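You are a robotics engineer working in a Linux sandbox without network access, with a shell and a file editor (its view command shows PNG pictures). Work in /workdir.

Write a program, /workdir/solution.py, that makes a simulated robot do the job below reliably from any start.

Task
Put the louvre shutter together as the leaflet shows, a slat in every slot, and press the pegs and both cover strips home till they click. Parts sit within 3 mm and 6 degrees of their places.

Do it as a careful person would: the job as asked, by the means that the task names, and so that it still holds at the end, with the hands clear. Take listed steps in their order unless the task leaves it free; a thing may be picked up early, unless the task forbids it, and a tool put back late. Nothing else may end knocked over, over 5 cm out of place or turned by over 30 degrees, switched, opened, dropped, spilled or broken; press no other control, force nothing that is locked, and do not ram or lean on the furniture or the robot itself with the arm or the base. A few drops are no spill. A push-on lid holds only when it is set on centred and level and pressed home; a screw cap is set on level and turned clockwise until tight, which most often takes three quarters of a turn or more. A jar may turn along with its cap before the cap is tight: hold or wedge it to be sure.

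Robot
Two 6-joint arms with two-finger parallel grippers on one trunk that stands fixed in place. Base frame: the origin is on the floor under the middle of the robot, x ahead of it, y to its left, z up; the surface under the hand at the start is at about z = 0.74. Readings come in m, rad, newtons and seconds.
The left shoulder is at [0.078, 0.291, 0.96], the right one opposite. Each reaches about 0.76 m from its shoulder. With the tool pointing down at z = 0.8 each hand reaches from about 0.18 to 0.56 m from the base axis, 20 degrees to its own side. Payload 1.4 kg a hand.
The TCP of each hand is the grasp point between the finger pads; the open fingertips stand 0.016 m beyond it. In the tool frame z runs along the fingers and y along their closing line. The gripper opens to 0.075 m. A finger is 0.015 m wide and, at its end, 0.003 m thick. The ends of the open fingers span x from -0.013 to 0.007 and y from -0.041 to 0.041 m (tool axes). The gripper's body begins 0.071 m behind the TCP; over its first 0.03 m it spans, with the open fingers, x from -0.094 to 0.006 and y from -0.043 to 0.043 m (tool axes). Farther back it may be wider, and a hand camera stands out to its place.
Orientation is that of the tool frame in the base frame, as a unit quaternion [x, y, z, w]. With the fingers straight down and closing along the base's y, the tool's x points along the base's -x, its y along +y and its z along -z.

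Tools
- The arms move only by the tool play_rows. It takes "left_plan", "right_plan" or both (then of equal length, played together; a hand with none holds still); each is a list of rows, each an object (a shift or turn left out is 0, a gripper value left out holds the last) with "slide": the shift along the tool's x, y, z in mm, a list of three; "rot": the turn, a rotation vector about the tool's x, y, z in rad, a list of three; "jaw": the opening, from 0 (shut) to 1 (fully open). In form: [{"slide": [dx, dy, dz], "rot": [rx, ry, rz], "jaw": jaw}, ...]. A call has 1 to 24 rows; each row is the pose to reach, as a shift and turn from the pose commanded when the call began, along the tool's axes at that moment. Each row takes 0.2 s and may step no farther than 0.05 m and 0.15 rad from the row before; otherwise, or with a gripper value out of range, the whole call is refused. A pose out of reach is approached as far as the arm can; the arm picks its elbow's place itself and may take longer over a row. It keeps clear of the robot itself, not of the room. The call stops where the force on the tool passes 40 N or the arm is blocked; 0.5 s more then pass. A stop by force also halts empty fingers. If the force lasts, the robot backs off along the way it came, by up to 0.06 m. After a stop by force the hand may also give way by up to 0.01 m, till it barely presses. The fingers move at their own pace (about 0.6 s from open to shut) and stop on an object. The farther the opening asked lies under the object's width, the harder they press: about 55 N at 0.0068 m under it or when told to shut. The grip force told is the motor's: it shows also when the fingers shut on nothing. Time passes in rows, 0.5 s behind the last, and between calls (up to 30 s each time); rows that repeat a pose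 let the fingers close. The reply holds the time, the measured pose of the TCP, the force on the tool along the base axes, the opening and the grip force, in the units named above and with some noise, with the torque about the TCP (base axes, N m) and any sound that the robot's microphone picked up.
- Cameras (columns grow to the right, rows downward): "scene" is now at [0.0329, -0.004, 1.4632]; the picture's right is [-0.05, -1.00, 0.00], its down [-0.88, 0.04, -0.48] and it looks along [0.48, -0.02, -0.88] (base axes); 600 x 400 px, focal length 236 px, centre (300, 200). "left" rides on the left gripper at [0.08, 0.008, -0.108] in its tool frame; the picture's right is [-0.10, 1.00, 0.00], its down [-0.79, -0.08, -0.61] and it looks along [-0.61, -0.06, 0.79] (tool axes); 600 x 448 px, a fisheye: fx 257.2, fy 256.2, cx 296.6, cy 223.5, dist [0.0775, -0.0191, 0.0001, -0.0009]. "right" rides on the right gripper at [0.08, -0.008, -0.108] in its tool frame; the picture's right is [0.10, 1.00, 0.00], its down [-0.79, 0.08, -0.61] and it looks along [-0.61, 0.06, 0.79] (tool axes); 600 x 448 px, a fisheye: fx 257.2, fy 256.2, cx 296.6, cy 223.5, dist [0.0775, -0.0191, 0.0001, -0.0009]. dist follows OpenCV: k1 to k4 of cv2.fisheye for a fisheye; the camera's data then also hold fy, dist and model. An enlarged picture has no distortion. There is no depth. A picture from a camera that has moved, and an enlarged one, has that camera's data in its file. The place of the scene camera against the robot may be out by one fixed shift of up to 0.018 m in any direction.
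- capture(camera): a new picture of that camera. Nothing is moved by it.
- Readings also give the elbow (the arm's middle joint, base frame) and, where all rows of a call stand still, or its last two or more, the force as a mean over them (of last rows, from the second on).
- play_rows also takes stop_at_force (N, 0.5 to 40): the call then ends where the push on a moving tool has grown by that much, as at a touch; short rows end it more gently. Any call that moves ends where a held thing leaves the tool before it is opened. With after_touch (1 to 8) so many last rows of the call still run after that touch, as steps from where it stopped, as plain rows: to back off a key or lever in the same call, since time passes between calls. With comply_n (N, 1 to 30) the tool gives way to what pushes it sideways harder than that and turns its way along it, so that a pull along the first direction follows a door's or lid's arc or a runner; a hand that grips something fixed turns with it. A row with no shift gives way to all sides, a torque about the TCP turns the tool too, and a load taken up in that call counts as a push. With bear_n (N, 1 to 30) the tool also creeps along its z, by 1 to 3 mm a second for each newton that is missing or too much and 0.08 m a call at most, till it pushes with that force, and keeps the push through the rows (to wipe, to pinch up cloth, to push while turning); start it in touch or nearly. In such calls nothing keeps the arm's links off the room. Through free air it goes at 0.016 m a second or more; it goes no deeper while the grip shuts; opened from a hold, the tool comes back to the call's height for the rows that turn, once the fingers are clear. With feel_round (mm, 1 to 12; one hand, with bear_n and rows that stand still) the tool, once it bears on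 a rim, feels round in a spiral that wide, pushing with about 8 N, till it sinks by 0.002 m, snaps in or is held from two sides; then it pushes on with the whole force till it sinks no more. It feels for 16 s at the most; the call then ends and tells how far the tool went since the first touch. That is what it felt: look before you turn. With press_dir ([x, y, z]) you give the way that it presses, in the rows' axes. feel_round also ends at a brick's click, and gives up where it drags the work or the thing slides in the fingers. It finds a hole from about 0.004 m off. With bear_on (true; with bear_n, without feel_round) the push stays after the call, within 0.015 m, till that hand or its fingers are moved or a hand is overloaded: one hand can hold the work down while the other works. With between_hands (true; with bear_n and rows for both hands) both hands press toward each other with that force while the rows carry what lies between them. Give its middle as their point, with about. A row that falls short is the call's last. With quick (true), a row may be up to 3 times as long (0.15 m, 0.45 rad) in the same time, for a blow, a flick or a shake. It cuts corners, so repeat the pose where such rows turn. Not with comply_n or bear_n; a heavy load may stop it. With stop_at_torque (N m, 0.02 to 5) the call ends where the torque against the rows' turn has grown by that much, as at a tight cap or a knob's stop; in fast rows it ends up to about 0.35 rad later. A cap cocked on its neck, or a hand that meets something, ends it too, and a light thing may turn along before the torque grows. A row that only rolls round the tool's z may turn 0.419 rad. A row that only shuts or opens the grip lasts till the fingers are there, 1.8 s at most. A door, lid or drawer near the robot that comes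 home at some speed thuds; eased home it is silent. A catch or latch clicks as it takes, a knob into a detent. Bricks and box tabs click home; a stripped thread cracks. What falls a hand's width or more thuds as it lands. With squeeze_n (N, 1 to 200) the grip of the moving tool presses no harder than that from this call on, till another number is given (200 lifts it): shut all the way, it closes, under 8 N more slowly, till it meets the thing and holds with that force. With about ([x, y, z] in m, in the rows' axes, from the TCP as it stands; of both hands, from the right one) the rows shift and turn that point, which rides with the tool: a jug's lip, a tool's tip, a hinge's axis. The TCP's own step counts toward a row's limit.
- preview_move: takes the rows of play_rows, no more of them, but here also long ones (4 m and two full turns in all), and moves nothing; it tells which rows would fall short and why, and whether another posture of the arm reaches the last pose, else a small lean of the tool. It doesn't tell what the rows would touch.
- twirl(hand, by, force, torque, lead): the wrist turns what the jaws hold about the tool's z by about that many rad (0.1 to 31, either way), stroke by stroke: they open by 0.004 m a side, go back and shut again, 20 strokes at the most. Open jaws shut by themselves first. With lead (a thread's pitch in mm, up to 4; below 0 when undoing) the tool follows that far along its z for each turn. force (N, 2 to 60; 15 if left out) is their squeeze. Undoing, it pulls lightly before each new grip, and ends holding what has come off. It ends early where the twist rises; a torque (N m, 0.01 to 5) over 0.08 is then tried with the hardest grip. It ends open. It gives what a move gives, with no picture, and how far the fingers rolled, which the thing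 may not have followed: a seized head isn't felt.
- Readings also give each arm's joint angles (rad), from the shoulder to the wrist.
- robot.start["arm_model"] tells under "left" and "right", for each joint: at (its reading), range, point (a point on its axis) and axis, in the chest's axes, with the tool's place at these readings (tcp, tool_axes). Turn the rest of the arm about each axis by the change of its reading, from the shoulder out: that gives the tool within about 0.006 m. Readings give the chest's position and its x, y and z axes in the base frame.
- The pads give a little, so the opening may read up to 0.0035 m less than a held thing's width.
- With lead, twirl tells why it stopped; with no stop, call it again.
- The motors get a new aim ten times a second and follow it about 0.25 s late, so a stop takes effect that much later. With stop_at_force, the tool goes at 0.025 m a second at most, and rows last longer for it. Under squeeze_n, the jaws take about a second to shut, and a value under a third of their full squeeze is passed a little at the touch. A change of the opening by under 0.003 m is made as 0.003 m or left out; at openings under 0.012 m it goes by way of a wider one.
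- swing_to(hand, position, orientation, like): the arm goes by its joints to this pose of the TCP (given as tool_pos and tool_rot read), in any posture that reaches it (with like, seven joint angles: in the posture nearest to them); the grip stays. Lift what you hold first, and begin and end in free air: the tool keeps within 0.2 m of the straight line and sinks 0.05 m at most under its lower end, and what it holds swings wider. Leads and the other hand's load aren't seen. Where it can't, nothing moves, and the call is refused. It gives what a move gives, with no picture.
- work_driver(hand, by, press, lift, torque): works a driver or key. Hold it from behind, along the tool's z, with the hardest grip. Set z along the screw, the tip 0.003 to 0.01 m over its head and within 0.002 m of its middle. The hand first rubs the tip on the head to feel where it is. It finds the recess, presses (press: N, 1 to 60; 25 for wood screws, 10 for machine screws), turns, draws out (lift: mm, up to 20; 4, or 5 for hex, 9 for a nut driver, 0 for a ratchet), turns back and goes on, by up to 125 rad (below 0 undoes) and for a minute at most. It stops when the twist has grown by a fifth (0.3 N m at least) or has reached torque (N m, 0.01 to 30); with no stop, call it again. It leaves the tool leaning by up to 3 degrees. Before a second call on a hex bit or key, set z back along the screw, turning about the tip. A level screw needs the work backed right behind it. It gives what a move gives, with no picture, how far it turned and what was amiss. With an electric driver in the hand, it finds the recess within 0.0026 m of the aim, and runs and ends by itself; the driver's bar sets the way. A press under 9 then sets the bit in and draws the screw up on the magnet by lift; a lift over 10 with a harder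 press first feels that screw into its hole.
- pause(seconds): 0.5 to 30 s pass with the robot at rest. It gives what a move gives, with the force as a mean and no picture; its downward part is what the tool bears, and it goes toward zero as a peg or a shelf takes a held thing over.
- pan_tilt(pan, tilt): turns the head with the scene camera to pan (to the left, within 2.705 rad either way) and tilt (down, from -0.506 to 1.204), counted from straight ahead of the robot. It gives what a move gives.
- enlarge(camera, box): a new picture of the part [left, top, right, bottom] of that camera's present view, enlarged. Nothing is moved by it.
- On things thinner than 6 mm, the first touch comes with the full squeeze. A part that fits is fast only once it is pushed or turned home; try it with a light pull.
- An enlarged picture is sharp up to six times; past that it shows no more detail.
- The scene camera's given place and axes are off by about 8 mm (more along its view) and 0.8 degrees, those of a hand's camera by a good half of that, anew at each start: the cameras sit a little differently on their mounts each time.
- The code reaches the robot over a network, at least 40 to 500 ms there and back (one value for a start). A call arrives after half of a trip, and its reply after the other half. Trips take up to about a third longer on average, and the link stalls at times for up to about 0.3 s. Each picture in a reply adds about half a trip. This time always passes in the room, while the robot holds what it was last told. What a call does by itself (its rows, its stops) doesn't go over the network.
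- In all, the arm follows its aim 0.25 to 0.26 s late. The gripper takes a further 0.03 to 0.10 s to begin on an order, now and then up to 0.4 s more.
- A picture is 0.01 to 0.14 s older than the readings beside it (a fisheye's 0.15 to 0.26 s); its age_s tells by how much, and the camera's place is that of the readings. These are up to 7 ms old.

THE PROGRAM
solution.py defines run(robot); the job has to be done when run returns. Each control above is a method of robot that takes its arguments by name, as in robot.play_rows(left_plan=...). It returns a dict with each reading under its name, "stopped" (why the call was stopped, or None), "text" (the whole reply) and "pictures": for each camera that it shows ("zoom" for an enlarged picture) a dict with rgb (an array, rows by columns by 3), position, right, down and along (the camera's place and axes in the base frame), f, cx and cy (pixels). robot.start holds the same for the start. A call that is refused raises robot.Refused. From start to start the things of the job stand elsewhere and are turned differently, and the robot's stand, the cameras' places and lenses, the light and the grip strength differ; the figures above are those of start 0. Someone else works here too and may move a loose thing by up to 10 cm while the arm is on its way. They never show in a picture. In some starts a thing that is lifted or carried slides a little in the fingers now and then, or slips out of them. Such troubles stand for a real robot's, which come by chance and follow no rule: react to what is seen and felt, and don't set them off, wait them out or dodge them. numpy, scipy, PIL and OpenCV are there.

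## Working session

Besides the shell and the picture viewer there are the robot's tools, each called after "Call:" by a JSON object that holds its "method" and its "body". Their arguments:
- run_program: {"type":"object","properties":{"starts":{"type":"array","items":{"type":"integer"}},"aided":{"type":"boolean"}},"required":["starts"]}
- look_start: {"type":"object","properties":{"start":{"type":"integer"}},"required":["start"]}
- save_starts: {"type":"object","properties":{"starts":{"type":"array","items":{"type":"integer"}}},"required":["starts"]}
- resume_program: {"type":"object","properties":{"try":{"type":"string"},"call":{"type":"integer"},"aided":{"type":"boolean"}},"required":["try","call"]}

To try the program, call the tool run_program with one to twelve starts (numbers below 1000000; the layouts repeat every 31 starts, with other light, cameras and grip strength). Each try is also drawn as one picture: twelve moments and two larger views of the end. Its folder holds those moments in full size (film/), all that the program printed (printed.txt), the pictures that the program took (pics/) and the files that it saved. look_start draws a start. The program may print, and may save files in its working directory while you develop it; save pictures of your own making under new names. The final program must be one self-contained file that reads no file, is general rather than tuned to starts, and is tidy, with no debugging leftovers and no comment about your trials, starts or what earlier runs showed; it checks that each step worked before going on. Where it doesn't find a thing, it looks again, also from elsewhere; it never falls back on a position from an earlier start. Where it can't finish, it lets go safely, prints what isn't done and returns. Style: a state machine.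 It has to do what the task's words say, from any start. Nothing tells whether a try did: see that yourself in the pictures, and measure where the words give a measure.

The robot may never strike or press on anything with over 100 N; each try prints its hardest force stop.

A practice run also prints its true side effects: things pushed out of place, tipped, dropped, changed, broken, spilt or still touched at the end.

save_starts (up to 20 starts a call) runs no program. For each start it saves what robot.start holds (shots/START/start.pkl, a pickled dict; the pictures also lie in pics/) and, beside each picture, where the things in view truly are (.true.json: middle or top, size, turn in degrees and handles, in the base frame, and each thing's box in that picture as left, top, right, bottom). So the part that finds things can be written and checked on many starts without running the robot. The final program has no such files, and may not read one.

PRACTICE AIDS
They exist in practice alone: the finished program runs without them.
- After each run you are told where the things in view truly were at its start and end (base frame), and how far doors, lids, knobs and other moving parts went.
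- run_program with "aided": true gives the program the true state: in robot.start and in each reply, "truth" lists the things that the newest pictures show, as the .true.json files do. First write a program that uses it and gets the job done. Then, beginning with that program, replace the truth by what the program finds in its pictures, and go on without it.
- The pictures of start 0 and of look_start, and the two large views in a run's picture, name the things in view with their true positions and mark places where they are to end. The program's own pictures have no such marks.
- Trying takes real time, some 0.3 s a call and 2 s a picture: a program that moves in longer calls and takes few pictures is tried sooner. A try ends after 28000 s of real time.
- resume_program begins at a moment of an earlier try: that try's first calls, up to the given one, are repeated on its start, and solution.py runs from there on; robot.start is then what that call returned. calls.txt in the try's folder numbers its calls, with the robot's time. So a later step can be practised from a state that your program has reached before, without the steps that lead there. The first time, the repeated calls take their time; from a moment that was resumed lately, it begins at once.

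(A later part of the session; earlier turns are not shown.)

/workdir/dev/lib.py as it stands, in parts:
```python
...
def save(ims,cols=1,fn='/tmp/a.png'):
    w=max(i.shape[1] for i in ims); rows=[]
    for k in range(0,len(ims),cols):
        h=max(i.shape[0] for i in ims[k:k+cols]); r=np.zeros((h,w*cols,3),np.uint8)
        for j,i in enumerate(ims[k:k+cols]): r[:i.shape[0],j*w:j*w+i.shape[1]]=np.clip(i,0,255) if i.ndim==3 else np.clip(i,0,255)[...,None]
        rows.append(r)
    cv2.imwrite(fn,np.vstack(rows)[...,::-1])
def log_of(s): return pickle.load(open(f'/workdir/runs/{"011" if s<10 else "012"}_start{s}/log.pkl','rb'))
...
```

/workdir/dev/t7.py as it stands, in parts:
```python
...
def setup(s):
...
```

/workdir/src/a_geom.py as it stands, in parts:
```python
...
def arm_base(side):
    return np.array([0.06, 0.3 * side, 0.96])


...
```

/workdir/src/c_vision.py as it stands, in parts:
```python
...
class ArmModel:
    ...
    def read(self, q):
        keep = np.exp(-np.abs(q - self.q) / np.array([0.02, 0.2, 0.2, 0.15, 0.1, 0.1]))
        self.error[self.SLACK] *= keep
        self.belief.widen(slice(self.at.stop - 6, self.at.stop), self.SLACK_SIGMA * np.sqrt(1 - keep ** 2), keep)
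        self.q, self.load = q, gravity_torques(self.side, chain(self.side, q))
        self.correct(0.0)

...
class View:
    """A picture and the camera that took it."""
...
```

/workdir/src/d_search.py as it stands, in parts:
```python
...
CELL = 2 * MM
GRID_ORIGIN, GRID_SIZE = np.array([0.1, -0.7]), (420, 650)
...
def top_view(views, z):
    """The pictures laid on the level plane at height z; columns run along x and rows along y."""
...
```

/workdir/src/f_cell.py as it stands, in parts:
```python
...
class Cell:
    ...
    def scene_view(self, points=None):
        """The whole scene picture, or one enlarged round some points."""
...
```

```bash
cd /workdir; cat src/e_hand.py src/f_cell.py dev/hooks.py dev/lib.py dev/t7.py dev/t9.py
```

```text
# ---------------------------------------------------------------- the hands

def tool_down(yaw, position, pitch=0.0, roll=0.0):
    """Fingers down, the camera toward the robot at yaw 0; a pitch above 0 lifts the camera."""
    return flat(*position, yaw) @ DOWN @ turn(y=pitch) @ turn(x=roll)


class Hand:
    """An arm with its gripper and camera; it takes true poses and works against its joints' friction."""
    FINGERS, PALM, LINKS = {s: finger_shape(s) for s in (-1, 1)}, palm_shape(), link_shapes()
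    FRICTION = np.array([3.0, 5.0, 4.0, 4.0, 4.0, 3.0]) * MM

    def __init__(self, cell, name):
        self.cell, self.name, self.side = cell, name, SIDE[name]
        start = cell.robot.start
        self.aim = self.joints_of(start)
        self.arm = ArmModel(cell.belief, self.side, self.aim.copy())
        self.mount = inv(forward(self.side, self.aim)) @ camera_pose(start['pictures'][name])
        self.camera = Body(cell.belief, self.mount, np.array([5, 5, 5, 8, 8, 8]) * MM, self.arm)
        self.lag, self.way = np.zeros(6), np.zeros(6)
        self.read(start)

    def joints_of(self, reply):
        """The joint readings, refined by the finer reading of the tool's place."""
        q = np.delete(reply[self.name + '_joint angles'], 2)
        links = chain(self.side, q)
        J = joint_twists(self.side, links, links[-1][:3, 3])[:3]
        return q + J.T @ np.linalg.solve(J @ J.T + 0.01 * np.eye(3), reply[self.name + '_tool_pos'] - links[-1][:3, 3])

    def read(self, reply):
        self.arm.read(self.joints_of(reply))
        self.width, self.grip_force = reply[self.name + '_grip_width'], reply[self.name + '_grip_force']

    def tool(self):
        return self.arm.world()

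    def solids(self):
        """Shapes and poses of everything on this arm that can hide something."""
        T = self.tool()
        return ([(shape, T @ shift(y=s * self.width / 2)) for s, shape in self.FINGERS.items()]
                + [(self.PALM, T)] + [(shape, self.arm.links[i]) for i, shape in self.LINKS.items()])

    def play(self, aims, jaw=None, step=35 * MM, hold=1, **options):
        """Runs the motors' aim through joint angles; tells whether it got through unstopped."""
        path = []
        for a, b in zip([self.aim] + list(aims), aims):
            for count in itertools.count(1):
                part = [a + (b - a) * i / count for i in range(count + 1)]
                poses = [forward(self.side, q) for q in part]
                moves = np.array([twist(A, B) for A, B in zip(poses, poses[1:])])
                if norm(moves[:, :3]).max() <= step and norm(moves[:, 3:]).max() <= min(0.14, 5 * step):
                    break
            path += part[1:]
        path += path[-1:] * hold
        for first in range(0, len(path), 24):
            part, origin = path[first:first + 24], forward(self.side, self.aim)
            moves = [twist(origin, forward(self.side, q)) for q in part]
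            rows = [{'slide': (d[:3] / MM).tolist(), 'rot': d[3:].tolist()} for d in moves]
            if jaw is not None:
                rows[0]['jaw'] = float(np.clip(jaw / OPENING, 0, 1))
            reply = self.cell.call('play_rows', **{self.name + '_plan': rows}, **options)
            self.aim = part[-1]
            if reply['stopped']:
                self.aim = self.arm.q.copy()
                return False
        return True


# ---------------------------------------------------------------- the robot and what it sees

class Cell:
    """The link to the robot, with the belief about its arms, its cameras and the parts."""

    def __init__(self, robot):
        self.robot, self.belief, self.parts, self.sounds = robot, Belief(), [], []
        self.hands = {name: Hand(self, name) for name in SIDE}
        self.left, self.right = self.hands['left'], self.hands['right']
        self.head = self.overview = None

    def call(self, control, **arguments):
        reply = getattr(self.robot, control)(**arguments)
        for hand in self.hands.values():
            hand.read(reply)
        return reply

    def picture(self, camera, box=None):
        if box is None:
            return self.robot.capture(camera=camera)['pictures'][camera]
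        return self.robot.enlarge(camera=camera, box=[int(v) for v in box])['pictures']['zoom']

    def hand_view(self, hand, box=None):
        picture = self.picture(hand.name, box)
        q = inverse(hand.side, camera_pose(picture) @ inv(hand.mount))
        if np.abs(q - hand.arm.q).max() < 0.02:
            hand.arm.read(q)
        return View(picture, hand.camera)

    def scene_view(self, points=None):
        """The whole scene picture, or one enlarged round some points."""
        if points is None:
            picture = self.picture('scene')
            if self.head is None:
                mount = Body(self.belief, flat(*picture['position'], 0), np.array([0, 0, 12, 14, 14, 0]) * MM)
                self.head = Body(self.belief, inv(mount.T) @ camera_pose(picture), np.zeros(6), mount)
            self.overview = View(picture, self.head)
            return self.overview
        pixels, size = self.overview.project(points), self.overview.size
        span = size * np.clip((np.ptp(pixels, axis=0) / size).max(), 1 / 6, 1)
        low = np.clip((pixels.min(0) + pixels.max(0) - span) / 2, 0, size - span)
        return View(self.picture('scene', np.r_[low, low + span]), self.head)

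    def fit(self, view, body):
        others = [(part.shape, part.world(), -0.3 * MM,
                   part.shape.colour @ body.shape.colour > 0 and not part.name == body.name == 'slat')
                  for part in self.parts if part is not body]
        for hand in self.hands.values():
            own = view.camera is hand.camera
            others += [(shape, T, 0.7 * MM if own else 6 * MM, False) for shape, T in hand.solids()]
        return Fit(view, body, others).solve()

    def see(self, view, body, least=0.45):
        """Looks for a body near where it is believed to be; tells whether it is there."""
        fit = self.fit(view, body)
        if fit.score >= least:
            fit.accept()
        return fit.score >= least

    def find_fingers(self, hand):
        """Finds how the hand's camera sits, from the outline of the open fingers."""
        jaws = Body(self.belief, np.eye(4), np.zeros(6), hand.arm, open_jaws_shape())
        fit = Fit(self.hand_view(hand, (170, 140, 430, 320)), jaws, []).solve()
        if fit.score > 0.4:
            fit.accept()
        return fit.score > 0.4


# ======== dev hooks
import pickle, time
np.set_printoptions(precision=4, suppress=True, linewidth=170)
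LOG=[]; CALLS=[]; NCALL=[0]
def _clean(r): return {k:v for k,v in r.items() if k not in('pictures','arm_model')}
_call=Cell.call
def call(self,control,**a):
    r=_call(self,control,**a); NCALL[0]+=1
    CALLS.append(dict(n=NCALL[0],control=control,a=a,r=_clean(r),q={h:H.arm.q.copy() for h,H in self.hands.items()}))
    if r['stopped']: print(f"[{NCALL[0]}] STOP {r['stopped'][:150]}")
    return r
Cell.call=call
_picture=Cell.picture
def picture(self,camera,box=None):
    p=_picture(self,camera,box); NCALL[0]+=1
    LOG.append(dict(n=NCALL[0],tag=str(NCALL[0]),cam=camera,box=box,pic=p,r=CALLS[-1]['r'] if CALLS else None)); return p
Cell.picture=picture
def dump():
    pickle.dump(LOG,open('log.pkl','wb')); pickle.dump(CALLS,open('calls.pkl','wb'))
import glob,pickle,sys,time,json
for _f in sorted(glob.glob('/workdir/src/*.py')): exec(compile(open(_f).read(),_f,'exec'))
np.set_printoptions(precision=4,suppress=True,linewidth=170)
def save(ims,cols=1,fn='/tmp/a.png'):
    w=max(i.shape[1] for i in ims); rows=[]
    for k in range(0,len(ims),cols):
        h=max(i.shape[0] for i in ims[k:k+cols]); r=np.zeros((h,w*cols,3),np.uint8)
        for j,i in enumerate(ims[k:k+cols]): r[:i.shape[0],j*w:j*w+i.shape[1]]=np.clip(i,0,255) if i.ndim==3 else np.clip(i,0,255)[...,None]
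        rows.append(r)
    cv2.imwrite(fn,np.vstack(rows)[...,::-1])
def log_of(s): return pickle.load(open(f'/workdir/runs/{"011" if s<10 else "012"}_start{s}/log.pkl','rb'))
def draw_fit(im,f,sc=1,col=(0,255,0)):
    if len(f.edges)<1: return im
    px,n,J=f.project(f.offset); w,s=f.measure(px,n,3)
    for u,a,b in zip(px,w,s): cv2.circle(im,tuple(np.round((u+.5)*sc-.5).astype(int).tolist()),1 if sc>1 else 0,col if b>0 and abs(a)<1 else (255,0,0),-1)
    return im
def rectify(v,T,ax,lim,res,at=0):
    a=np.arange(lim[0],lim[1],res); b=np.arange(lim[2],lim[3],res)[::-1]
    X=np.full((len(b),len(a),3),float(at)); X[...,ax[0]]=a[None]; X[...,ax[1]]=b[:,None]
    u=v.project(apply(T,X)); im=cv2.remap(v.rgb,u[...,0].astype(np.float32),u[...,1].astype(np.float32),cv2.INTER_CUBIC)
    return np.clip(im,0,255).astype(np.uint8),a,b
def grid(im,a,b,step=.005):
    im=im.copy()
    for x in np.arange(np.ceil(a.min()/step),a.max()/step):
        i=int(np.argmin(abs(a-x*step))); im[::4,i]=(0,255,255) if x%2==0 else (0,120,255)
        if x%2==0: cv2.putText(im,f'{x*step*1000:.0f}',(i+1,10),0,.35,(255,255,255))
    for y in np.arange(np.ceil(b.min()/step),b.max()/step):
        i=int(np.argmin(abs(b-y*step))); im[i,::4]=(0,255,255) if y%2==0 else (0,120,255)
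        if y%2==0: cv2.putText(im,f'{y*step*1000:.0f}',(1,i-1),0,.35,(255,255,255))
    return im
exec(open('/workdir/dev/lib.py').read())
class R: pass
def setup(s):
    L=log_of(s); r=R(); r.start=pickle.load(open(f'/workdir/shots/{s}/start.pkl','rb')); c=Cell(r)
    cur=[0]
    def pic(cam,box=None): return L[cur[0]]['pic']
    c.picture=pic
    def at(i):
        cur[0]=i
        for h in c.hands.values(): h.read(L[i]['r'])
    return L,c,at
def survey(L,c,at,txt):
    at(0); c.scene_view(); V=[View(L[i]['pic'],c.head) for i in (1,2)]
    def best(b):
        return max(V,key=lambda v:v.shows(v.project(apply(b.world(),b.shape.vertices))).mean())
    im=top_view(V+[c.overview],.772)
    for name,shapes,l,n in (('rail',[rail_shape()],.12,2),('stile',[stile_shape(1),stile_shape(-1)],.31,2)):
        for m,x,y,yaw in find_bars(im,LIGHT_ON_DARK,l,.036,n):
            b=Body(c.belief,flat(x,y,.756,yaw),on_plane(.004,.03),shape=shapes[0],name=name); res=[]
            for k,sh in enumerate(shapes):
                for fl in range(len(shapes)):
                    b.shape=sh; b.T=flat(x,y,.756,yaw+np.pi*fl); f=c.fit(best(b),b); res.append((f.score,k,b.T,f))
            res.sort(key=lambda r:-r[0]); sc,k,b.T,f=res[0]; b.shape=shapes[k]; txt.append(f'{name}{k} '+'/'.join(f'{r[0]:.2f}' for r in res[:2]))
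            if sc>.35: f.accept(); c.parts.append(b)
    F=find_bars(top_view(V,.784),PALE_ON_DARK,.134,.006,9)
    sh=slat_shape(); S=[Body(c.belief,flat(x,y,.768,yaw),on_plane(.004,.04),shape=sh,name='slat') for m,x,y,yaw in F]; c.parts+=S; o=[]
    for b in S:
        f=c.fit(V[0],b); o.append(f.score); f.score>.3 and f.accept()
    txt.append(f'slats {min(f[0] for f in F):.2f} fit {min(o):.2f}-{max(o):.2f}')
    return V
def errors(c,L):
    tr=[t for l in L[:3] for t in l['truth']]; P=np.array([b.world()[:3,3] for b in c.parts]); T=np.array([t['centre'] for t in tr])
    j=norm(P[:,None]-T[None]).argmin(1); Q=T[j]; A,_=cv2.estimateAffinePartial2D(np.float32(P[:,:2]),np.float32(Q[:,:2]),method=cv2.LMEDS)
    sc=np.hypot(*A[0,:2]); e=norm(P[:,:2]@A[:,:2].T+A[:,2]-Q[:,:2])
    yaws=[int(np.degrees(wrap(yaw_of(b.world())-np.radians(tr[k]['yaw'])))) for b,k in zip(c.parts,j) if b.name=='stile']
    return f'scale {sc:.3f} err {np.median(e)*1e3:.1f}/{e.max()*1e3:.1f} {yaws}'
if __name__=='__main__':
  ims=[]
  for s in map(int,sys.argv[1:]):
    t=time.time(); L,c,at=setup(s); txt=[str(s)]; V=survey(L,c,at,txt); txt.append(errors(c,L)); txt.append(f'{time.time()-t:.0f}s\n   ')
    for h,i in ((c.left,4),(c.right,8)):
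        at(i); txt.append(str(c.find_fingers(h))[0])
        for k in (1,2):
            at(i+k); v=c.hand_view(h); im=L[i+k]['pic']['rgb'].copy(); o=[]
            F=[c.fit(v,b) for b in c.parts[:4]]; order=sorted(F,key=lambda f:-f.score*np.sqrt(f.count))
            for b in [f.body for f in order]+c.parts[4:]:
                f=c.fit(v,b)
                if f.count>20: o.append(f'{f.score:.2f}'[1:]); draw_fit(im,f)
                if f.score>.45 and f.count>20: f.accept()
            txt.append('['+' '.join(o[:6])+']'); ims.append(im)
    txt.append(errors(c,L)); print(' '.join(txt))
  save(ims[:9],3)
__name__='x'; exec(open('/workdir/dev/t7.py').read())
ims=[]
for s in range(20):
    L,c,at=setup(s); at(0); c.scene_view(); V=[View(L[i]['pic'],c.head) for i in (1,2)]
    F=find_bars(top_view(V,.784),(0,1,0),.134,.006,2,.033*np.arange(-4,5))
    t=np.mean([x['centre'] for x in L[0]['truth'] if 'slat' in x['name']],0)
    G=find_bars(top_view(V,.762),(1,-1,0),.132,.04,1)
    b=Bench(V+[c.overview],[]); print(s,[np.round(f[0],2) for f in F],np.round((F[0][1:3]-t[:2])*1e3),round(b.front,3),round(b.left_edge,3),round(b.left_edge-t[1],3),round(t[0]-b.front,3))
    im=top_view(V+[c.overview],TABLE); im[b.other>0,2]+=80; im[b.to_tall==0,0]+=80; im[b.off_top>0]*=.6
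    ims.append(cv2.resize(im.transpose(1,0,2)[::-1,::-1],None,fx=.6,fy=.6,interpolation=cv2.INTER_AREA))
save(ims,4)
```

View /workdir/start0/pics/000_scene.png

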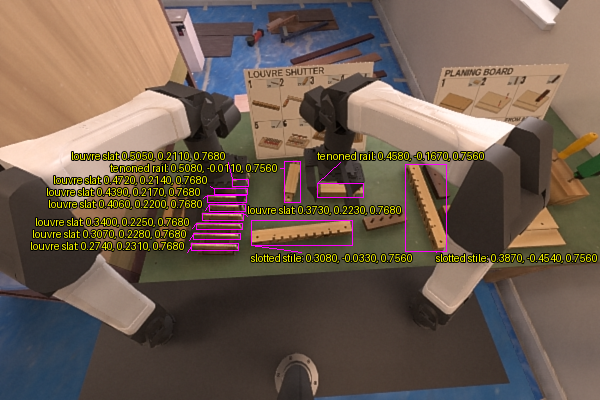

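```bash
cd /workdir; cat lay.py; cat dev/e5.py dev/e6.py dev/show.py; ls runs shots pics; python3 -c "
import json
print(json.dumps(json.load(open('shots/0/pics/'+[f for f in __import__('os').listdir('shots/0/pics') if 'scene.true' in f][0])))[:1500])"
```

```text
import json,pickle,sys,numpy as np
for s in map(int,sys.argv[1:]):
    th={}
    for c in ('scene','left','right'):
        for t in json.load(open(f'shots/{s}/pics/000_{c}.true.json'))['things']:
            th[(t['name'],tuple(t['centre']))]=t
    out=f'{s}: '
    by={}
    for (n,c),t in th.items(): by.setdefault(n,[]).append(t)
    for n,l in by.items():
        if 'slat' in n or 'peg' in n:
            l.sort(key=lambda t:t['centre'])
            out+=f" {n.split()[-1]}x{len(l)} {l[0]['centre'][:2]}..{l[-1]['centre'][:2]} y{l[0]['yaw']:.0f};"
        else:
            for t in l: out+=f" {n.split()[-1]} {t['centre']} y{t['yaw']:.0f}"+(f" tilt{t['tilt']}" if t['tilt'] else '')+";"
    print(out)
    sizes={(n,tuple(t['size'])) for (n,c),t in th.items()}
    if s==0: s0=sizes
    elif sizes-s0: print('    new sizes',sizes-s0)
def run(robot):
    c=Cell(robot); rng=np.random.default_rng(1); D=[]
    def go(h,T,**k): h.play([inverse(h.side,T)],hold=2,**k)
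    h=c.left; A=forward(1,h.aim); P=tool_down(0,(.18,.3,1.0),-.15)
    h.play([inverse(1,between(A,P,t)) for t in np.linspace(.1,1,10)])
    h=c.right; q=inverse(-1,tool_down(0,(.2,-.3,1.02),-.15)); q[0]=1.0; h.play([q])
    c.call('pan_tilt',pan=-.08,tilt=1.0); c.call('pause',seconds=.5); c.scene_view()
    for y0,y1 in ((-.1,.52),(-.64,-.02)): c.scene_view([[x,y,.76] for x in (.2,.86) for y in (y0,y1)])
    for h in (c.left,c.right):
        home=h.aim.copy(); print(c.find_fingers(h))
        for T in (tool_down(0,(.36,.02*h.side,.86)),tool_down(h.side*1.0,(.5,.05*h.side,.86),-.1)):
            go(h,T); q0=h.aim.copy(); c.hand_view(h)
            for k in range(36):
                amp=[.012,.012,.02][k//12]
                a=q0+amp*np.sin((k%12+1)*np.pi/6) if k<24 else q0+rng.normal(size=6)*.008
                h.play([a],hold=1); D.append((h.name,k,a,h.arm.q.copy()))
        h.play([home])
    pickle.dump(D,open('fric.pkl','wb')); dump()
def run(robot):
    c=Cell(robot); h=c.right; out=[]
    T0=tool_down(-.5,(.45,-.1,.9)); 
    for n,hold,d in ((1,0,.002),(1,3,.002),(4,0,.002),(4,2,.002),(12,1,.002),(1,1,.0005),(4,1,.0005),(20,1,.002)):
        T=T0; h.play([inverse(-1,shift(z=.02)@T)],hold=1); h.play([inverse(-1,T)],hold=2,step=.002); E=[]
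        for k in range(16):
            h.play([inverse(-1,shift(z=-d*(i+1)/n)@T) for i in range(n)],hold=hold); T=shift(z=-d)@T
            A,Q=forward(h.side,h.aim),forward(h.side,h.arm.q); E.append(np.r_[A[:3,3]-Q[:3,3],h.aim-h.arm.q]*1e3)
        E=np.array(E); out.append(f'{n} {hold} {d} mean {np.round(E.mean(0),1)} sd {np.round(np.diff(E,axis=0).std(0)/1.41,2)}')
    print('\n'.join(out))
import pickle,sys,numpy as np
from PIL import Image,ImageDraw
L=pickle.load(open(sys.argv[1]+'/log.pkl','rb'))
cols=int(sys.argv[2]); sc=float(sys.argv[3]); idx=[int(a) for a in sys.argv[4:]]
if not idx:
    for i,l in enumerate(L): print(i,l['tag'],l['cam'],l['box'],l['pic']['rgb'].shape,l['pic']['f'],l['pic']['cx'],l['pic']['cy'])
    sys.exit()
ims=[Image.fromarray(L[i]['pic']['rgb']) for i in idx]
ims=[i.resize((int(i.width*sc),int(i.height*sc)),Image.LANCZOS) for i in ims]
w=max(i.width for i in ims);h=max(i.height for i in ims)
M=Image.new('RGB',(w*cols,h*((len(ims)+cols-1)//cols)))
for k,i in enumerate(ims):
    ImageDraw.Draw(i).text((3,3),f"{idx[k]} {L[idx[k]]['tag']}",fill=(255,255,0)); M.paste(i,((k%cols)*w,(k//cols)*h))
M.save('/tmp/a.png')
pics:

runs:
002_start1
003_start0
004_start0
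005_start0
006_start0
007_start0
008_start0
009_start0
010_start0
011_start0
011_start1
011_start2
011_start3
011_start4
011_start5
011_start6
011_start7
011_start8
011_start9
012_start10
012_start11
012_start12
012_start13
012_start14
012_start15
012_start16
012_start17
012_start18
012_start19
013_start10
013_start3
014_start10
015_start10

shots:
0
1
10
11
12
13
14
15
16
17
18
19
2
3
4
5
6
7
8
9
{"time_s": 0.0, "things": [{"name": "slotted stile", "centre": [0.308, -0.033, 0.756], "size": [0.31, 0.036, 0.032], "yaw": -86.0, "tilt": 0, "foot_top_z": [0.74, 0.772], "box": [251, 220, 352, 245]}, {"name": "slotted stile", "centre": [0.387, -0.454, 0.756], "size": [0.31, 0.036, 0.032], "yaw": 1.0, "tilt": 0, "foot_top_z": [0.74, 0.772], "box": [405, 164, 446, 251]}, {"name": "tenoned rail", "centre": [0.458, -0.167, 0.756], "size": [0.036, 0.172, 0.032], "yaw": -4.0, "tilt": 0, "foot_top_z": [0.74, 0.772], "box": [317, 183, 363, 197]}, {"name": "tenoned rail", "centre": [0.508, -0.011, 0.756], "size": [0.036, 0.172, 0.032], "yaw": 78.0, "tilt": 0, "foot_top_z": [0.74, 0.772], "box": [284, 161, 300, 202]}, {"name": "louvre slat", "centre": [0.274, 0.231, 0.768], "size": [0.006, 0.134, 0.032], "yaw": -5.0, "tilt": 0, "foot_top_z": [0.752, 0.784], "box": [191, 243, 238, 250]}, {"name": "louvre slat", "centre": [0.307, 0.228, 0.768], "size": [0.006, 0.134, 0.032], "yaw": -5.0, "tilt": 0, "foot_top_z": [0.752, 0.784], "box": [193, 233, 240, 239]}, {"name": "louvre slat", "centre": [0.34, 0.225, 0.768], "size": [0.006, 0.134, 0.032], "yaw": -5.0, "tilt": 0, "foot_top_z": [0.752, 0.784], "box": [196, 223, 242, 229]}, {"name": "louvre slat", "centre": [0.373, 0.223, 0.768], "size": [0.006, 0.134, 0.032], "yaw": -5.0, "tilt": 0, "foot_top_z": [0.752, 0.784], "box": [202, 213, 243, 220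]}, {"name": "louvre slat", "centre": [0.406, 0.22, 0.768], "size": [0.006, 0.134, 0.032], "yaw": 
```

```bash
cd /workdir; cat > dev/lay2.py <<'E'
exec(open('/workdir/dev/lib.py').read())
for s in range(20):
    L=log_of(s); th={}
    for l in L:
        for t in l.get('truth',[]): th[(t['name'],tuple(t['centre']))]=t
    st=pickle.load(open(f'/workdir/shots/{s}/start.pkl','rb'))
    for c in ('scene','left','right'):
        for t in json.load(open(f'shots/{s}/pics/000_{c}.true.json'))['things']: th[(t['name'],tuple(t['centre']))]=t
    by={}
    for (n,c),t in th.items(): by.setdefault(n.split()[-1],[]).append(t)
    out=f'{s}:'
    for n in sorted(by):
        l=by[n]
        if n in('slat','peg'):
            l.sort(key=lambda t:t['centre']); out+=f" {n}x{len(l)} {l[0]['centre'][0]:.2f},{l[0]['centre'][1]:.2f}..{l[-1]['centre'][0]:.2f},{l[-1]['centre'][1]:.2f};"
        else:
            for t in l: out+=f" {n} {t['centre'][0]:.2f},{t['centre'][1]:.2f}@{t['yaw']:.0f};"
    print(out)
E
python3 dev/lay2.py; cat > dev/t10.py <<'E'
__name__='x'; exec(open('/workdir/dev/t7.py').read())
ims=[]
for s in map(int,sys.argv[1:]):
    L,c,at=setup(s); at(0); c.scene_view(); V=[View(L[i]['pic'],c.head) for i in (1,2)]
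    im=top_view(V+[c.overview],.76)*1.2
    for sd in (1,-1):
        for r in (.5,.58): cv2.circle(im,tuple(int(v) for v in (arm_base(sd)[:2]-GRID_ORIGIN)/CELL),int(r/CELL),(255,255,0) if sd>0 else (0,255,255),1)
    im=im.transpose(1,0,2)[::-1,::-1].copy(); cv2.putText(im,str(s),(5,20),0,.7,(255,255,255),2)
    ims.append(cv2.resize(im[40:],None,fx=.75,fy=.75,interpolation=cv2.INTER_AREA))
save(ims,4)
E
python3 dev/t10.py $(seq 0 19)
```

```text
0: pegx3 0.33,-0.26..0.34,-0.32; rail 0.46,-0.17@-4; rail 0.51,-0.01@78; slatx9 0.27,0.23..0.54,0.21; stile 0.31,-0.03@-86; stile 0.39,-0.45@1;
1: pegx3 0.40,-0.35..0.44,-0.29; rail 0.42,-0.05@-130; rail 0.57,-0.31@-61; slatx9 0.32,0.20..0.58,0.18; stile 0.65,-0.06@90; stile 0.51,-0.45@-3;
2: pegx3 0.27,-0.17..0.28,-0.24; rail 0.45,-0.05@13; rail 0.34,-0.09@1; slatx9 0.34,0.24..0.61,0.25; stile 0.57,-0.03@102; stile 0.51,-0.29@-179;
3: pegx3 0.45,-0.19..0.48,-0.24; rail 0.52,-0.04@162; rail 0.63,-0.09@12; slatx9 0.38,0.27..0.64,0.28; stile 0.48,0.12@167; stile 0.53,-0.37@3; strip 0.46,0.44@3;
4: pegx3 0.41,-0.28..0.43,-0.22; rail 0.63,-0.23@-89; rail 0.59,-0.30@91; slatx9 0.37,0.24..0.63,0.23; stile 0.52,0.07@-160; stile 0.50,-0.08@4;
5: pegx3 0.38,-0.27..0.38,-0.21; rail 0.51,-0.19@-82; rail 0.57,-0.26@-91; slatx9 0.38,0.23..0.64,0.26; stile 0.53,-0.03@-22; stile 0.65,-0.34@-8;
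6: pegx3 0.25,-0.19..0.26,-0.26; rail 0.43,-0.18@-19; rail 0.43,-0.32@-89; slatx9 0.26,0.19..0.52,0.20; stile 0.53,-0.13@-86; stile 0.47,-0.41@-11;
7: pegx3 0.34,-0.38..0.35,-0.32; rail 0.46,-0.27@-177; rail 0.58,-0.13@18; slatx9 0.34,0.15..0.60,0.17; stile 0.32,-0.09@91; stile 0.57,-0.47@4;
8: pegx3 0.27,-0.28..0.29,-0.34; rail 0.41,-0.14@-147; rail 0.56,-0.32@64; slatx9 0.30,0.20..0.57,0.21; stile 0.57,-0.05@-98; stile 0.47,-0.46@-2;
9: pegx3 0.41,-0.29..0.42,-0.36; rail 0.57,-0.44@86; rail 0.47,-0.02@83; slatx9 0.39,0.22..0.65,0.23; stile 0.63,-0.05@95; stile 0.64,-0.31@-162;
10: pegx3 0.43,-0.25..0.45,-0.19; rail 0.44,-0.09@-81; rail 0.64,-0.12@-151; slatx9 0.44,0.28..0.71,0.27; stile 0.52,0.06@18; stile 0.52,-0.37@12;
11: pegx3 0.31,-0.19..0.31,-0.25; rail 0.46,-0.05@-137; rail 0.51,-0.45@85; slatx9 0.35,0.19..0.61,0.22; stile 0.60,-0.07@-84; stile 0.49,-0.39@-1;
12: pegx3 0.39,-0.18..0.40,-0.25; rail 0.48,-0.05@130; rail 0.57,-0.20@123; slatx9 0.36,0.21..0.62,0.23; stile 0.70,-0.01@-89; stile 0.66,-0.35@-5;
13: pegx3 0.33,-0.19..0.34,-0.25; rail 0.65,-0.09@-180; rail 0.42,-0.08@172; slatx9 0.38,0.18..0.65,0.15; stile 0.55,-0.09@-92; stile 0.55,-0.47@166;
14: pegx3 0.39,-0.26..0.41,-0.20; rail 0.40,-0.06@-180; rail 0.51,-0.03@163; slatx9 0.39,0.17..0.65,0.16; stile 0.63,-0.09@-95; stile 0.69,-0.45@154;
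15: pegx3 0.38,-0.20..0.39,-0.26; rail 0.47,-0.06@-95; rail 0.51,-0.21@-147; slatx9 0.43,0.19..0.69,0.23; stile 0.63,-0.07@-85; stile 0.56,-0.41@-8;
16: pegx3 0.42,-0.34..0.45,-0.40; rail 0.41,-0.19@11; rail 0.50,-0.08@6; slatx9 0.41,0.15..0.68,0.14; stile 0.65,-0.20@-88; stile 0.51,-0.48@0; strip 0.54,0.34@-7;
17: pegx3 0.25,-0.25..0.26,-0.31; rail 0.44,-0.08@79; rail 0.39,-0.26@144; slatx9 0.26,0.18..0.52,0.15; stile 0.40,0.03@-180; stile 0.49,-0.43@-12;
18: pegx3 0.45,-0.16..0.45,-0.23; rail 0.45,0.08@88; rail 0.69,-0.24@-99; slatx9 0.41,0.19..0.67,0.26; stile 0.53,-0.05@-20; stile 0.50,-0.35@0;
19: pegx3 0.27,-0.26..0.29,-0.33; rail 0.54,0.02@38; rail 0.45,-0.26@-64; slatx9 0.32,0.20..0.58,0.22; stile 0.34,-0.04@-61; stile 0.50,-0.38@12;
```

View /tmp/a.png

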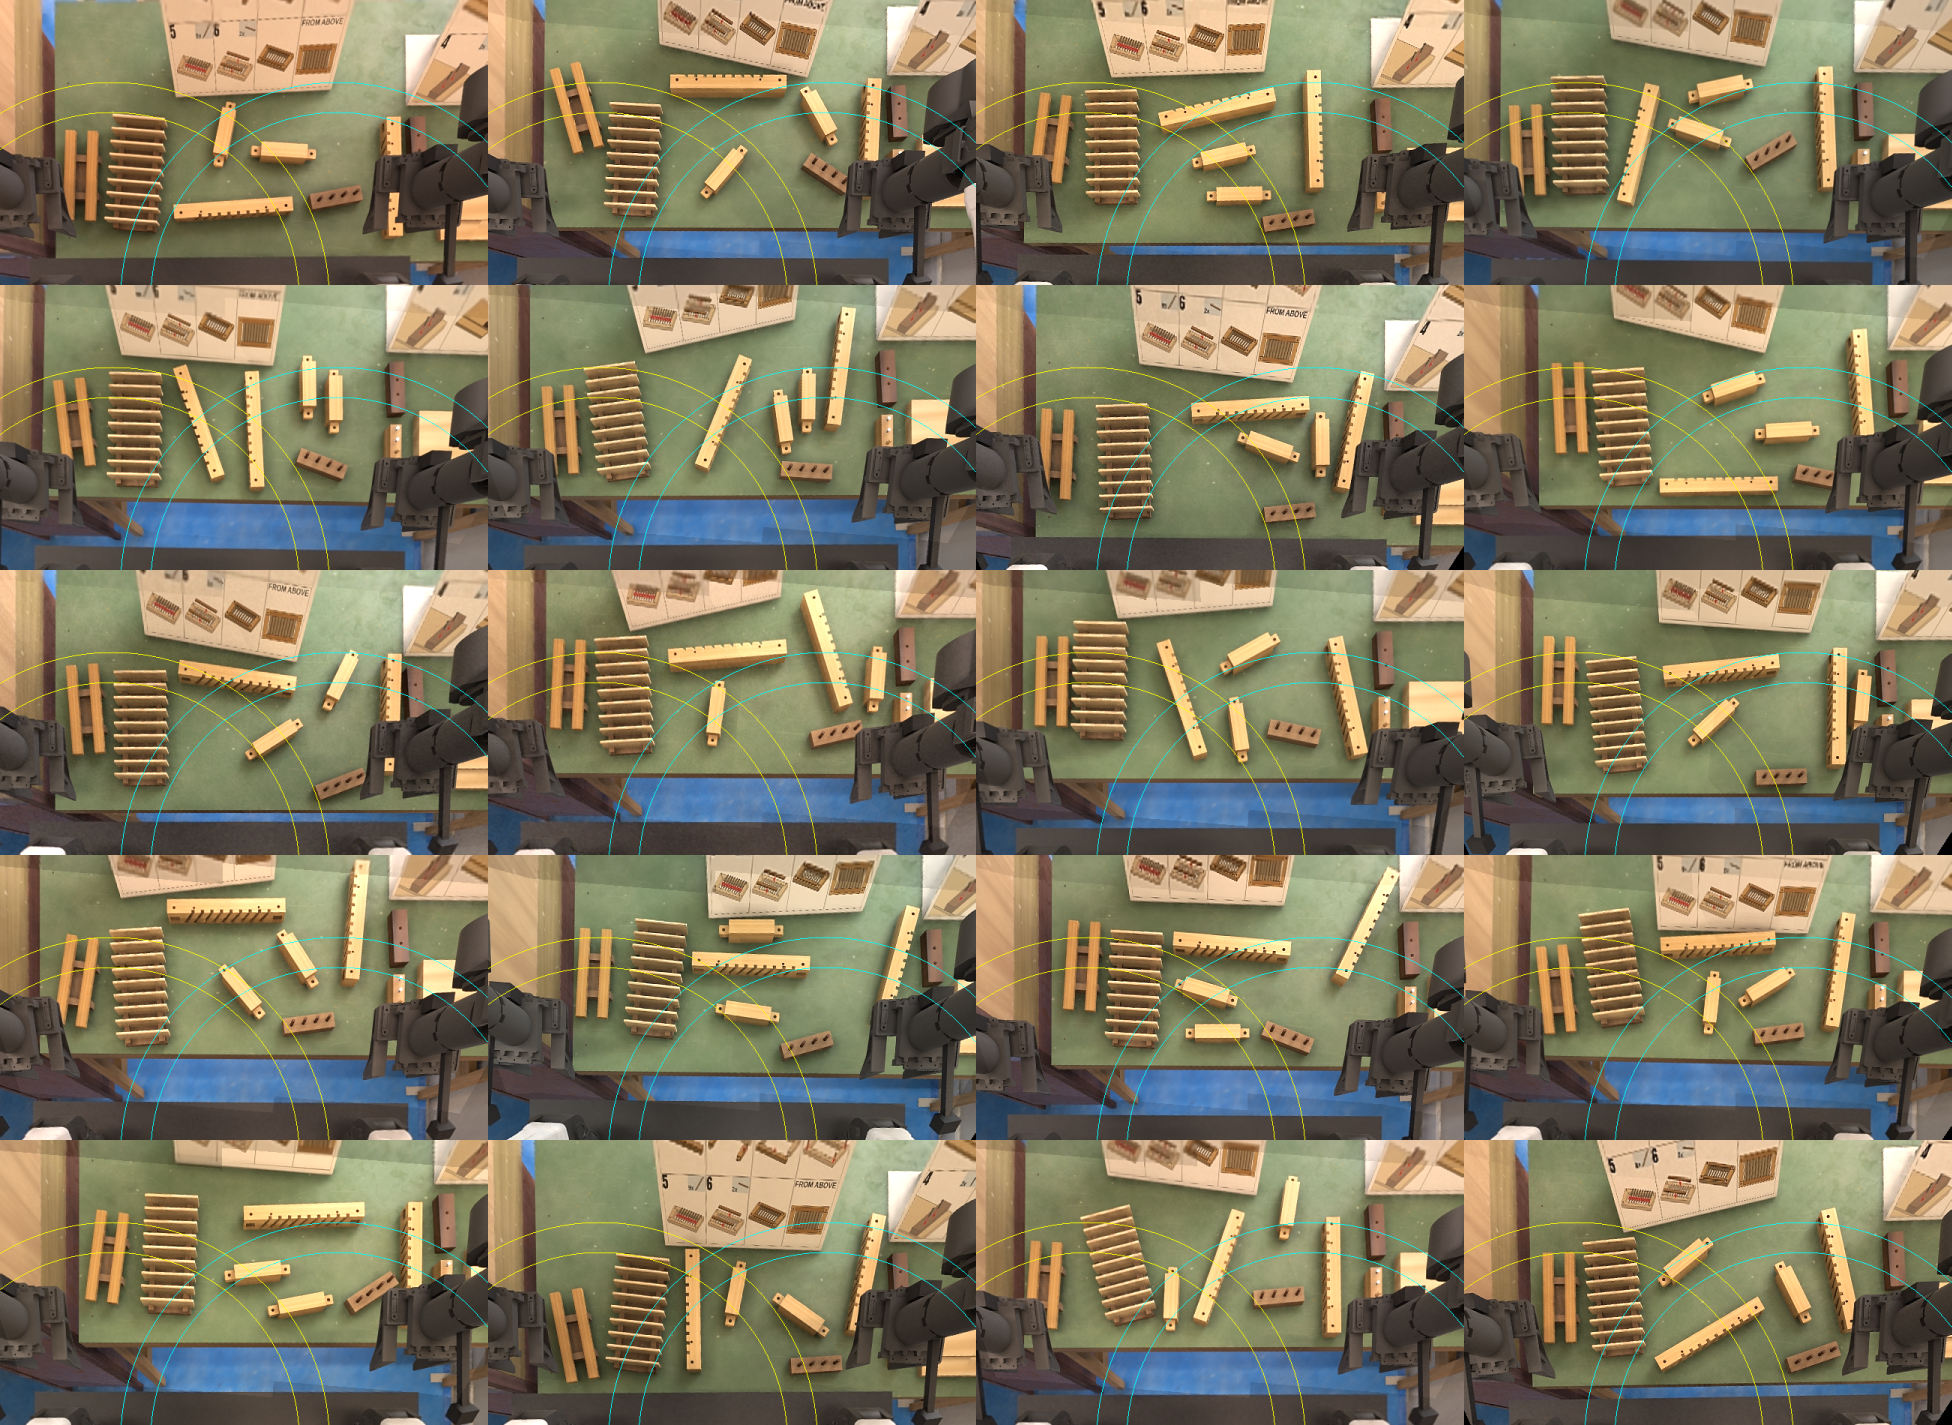

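```bash
cd /workdir; python3 dev/show.py runs/005_start0 3 1 15 16 17 18 19 20 21 22
```

```text
(no output)
```

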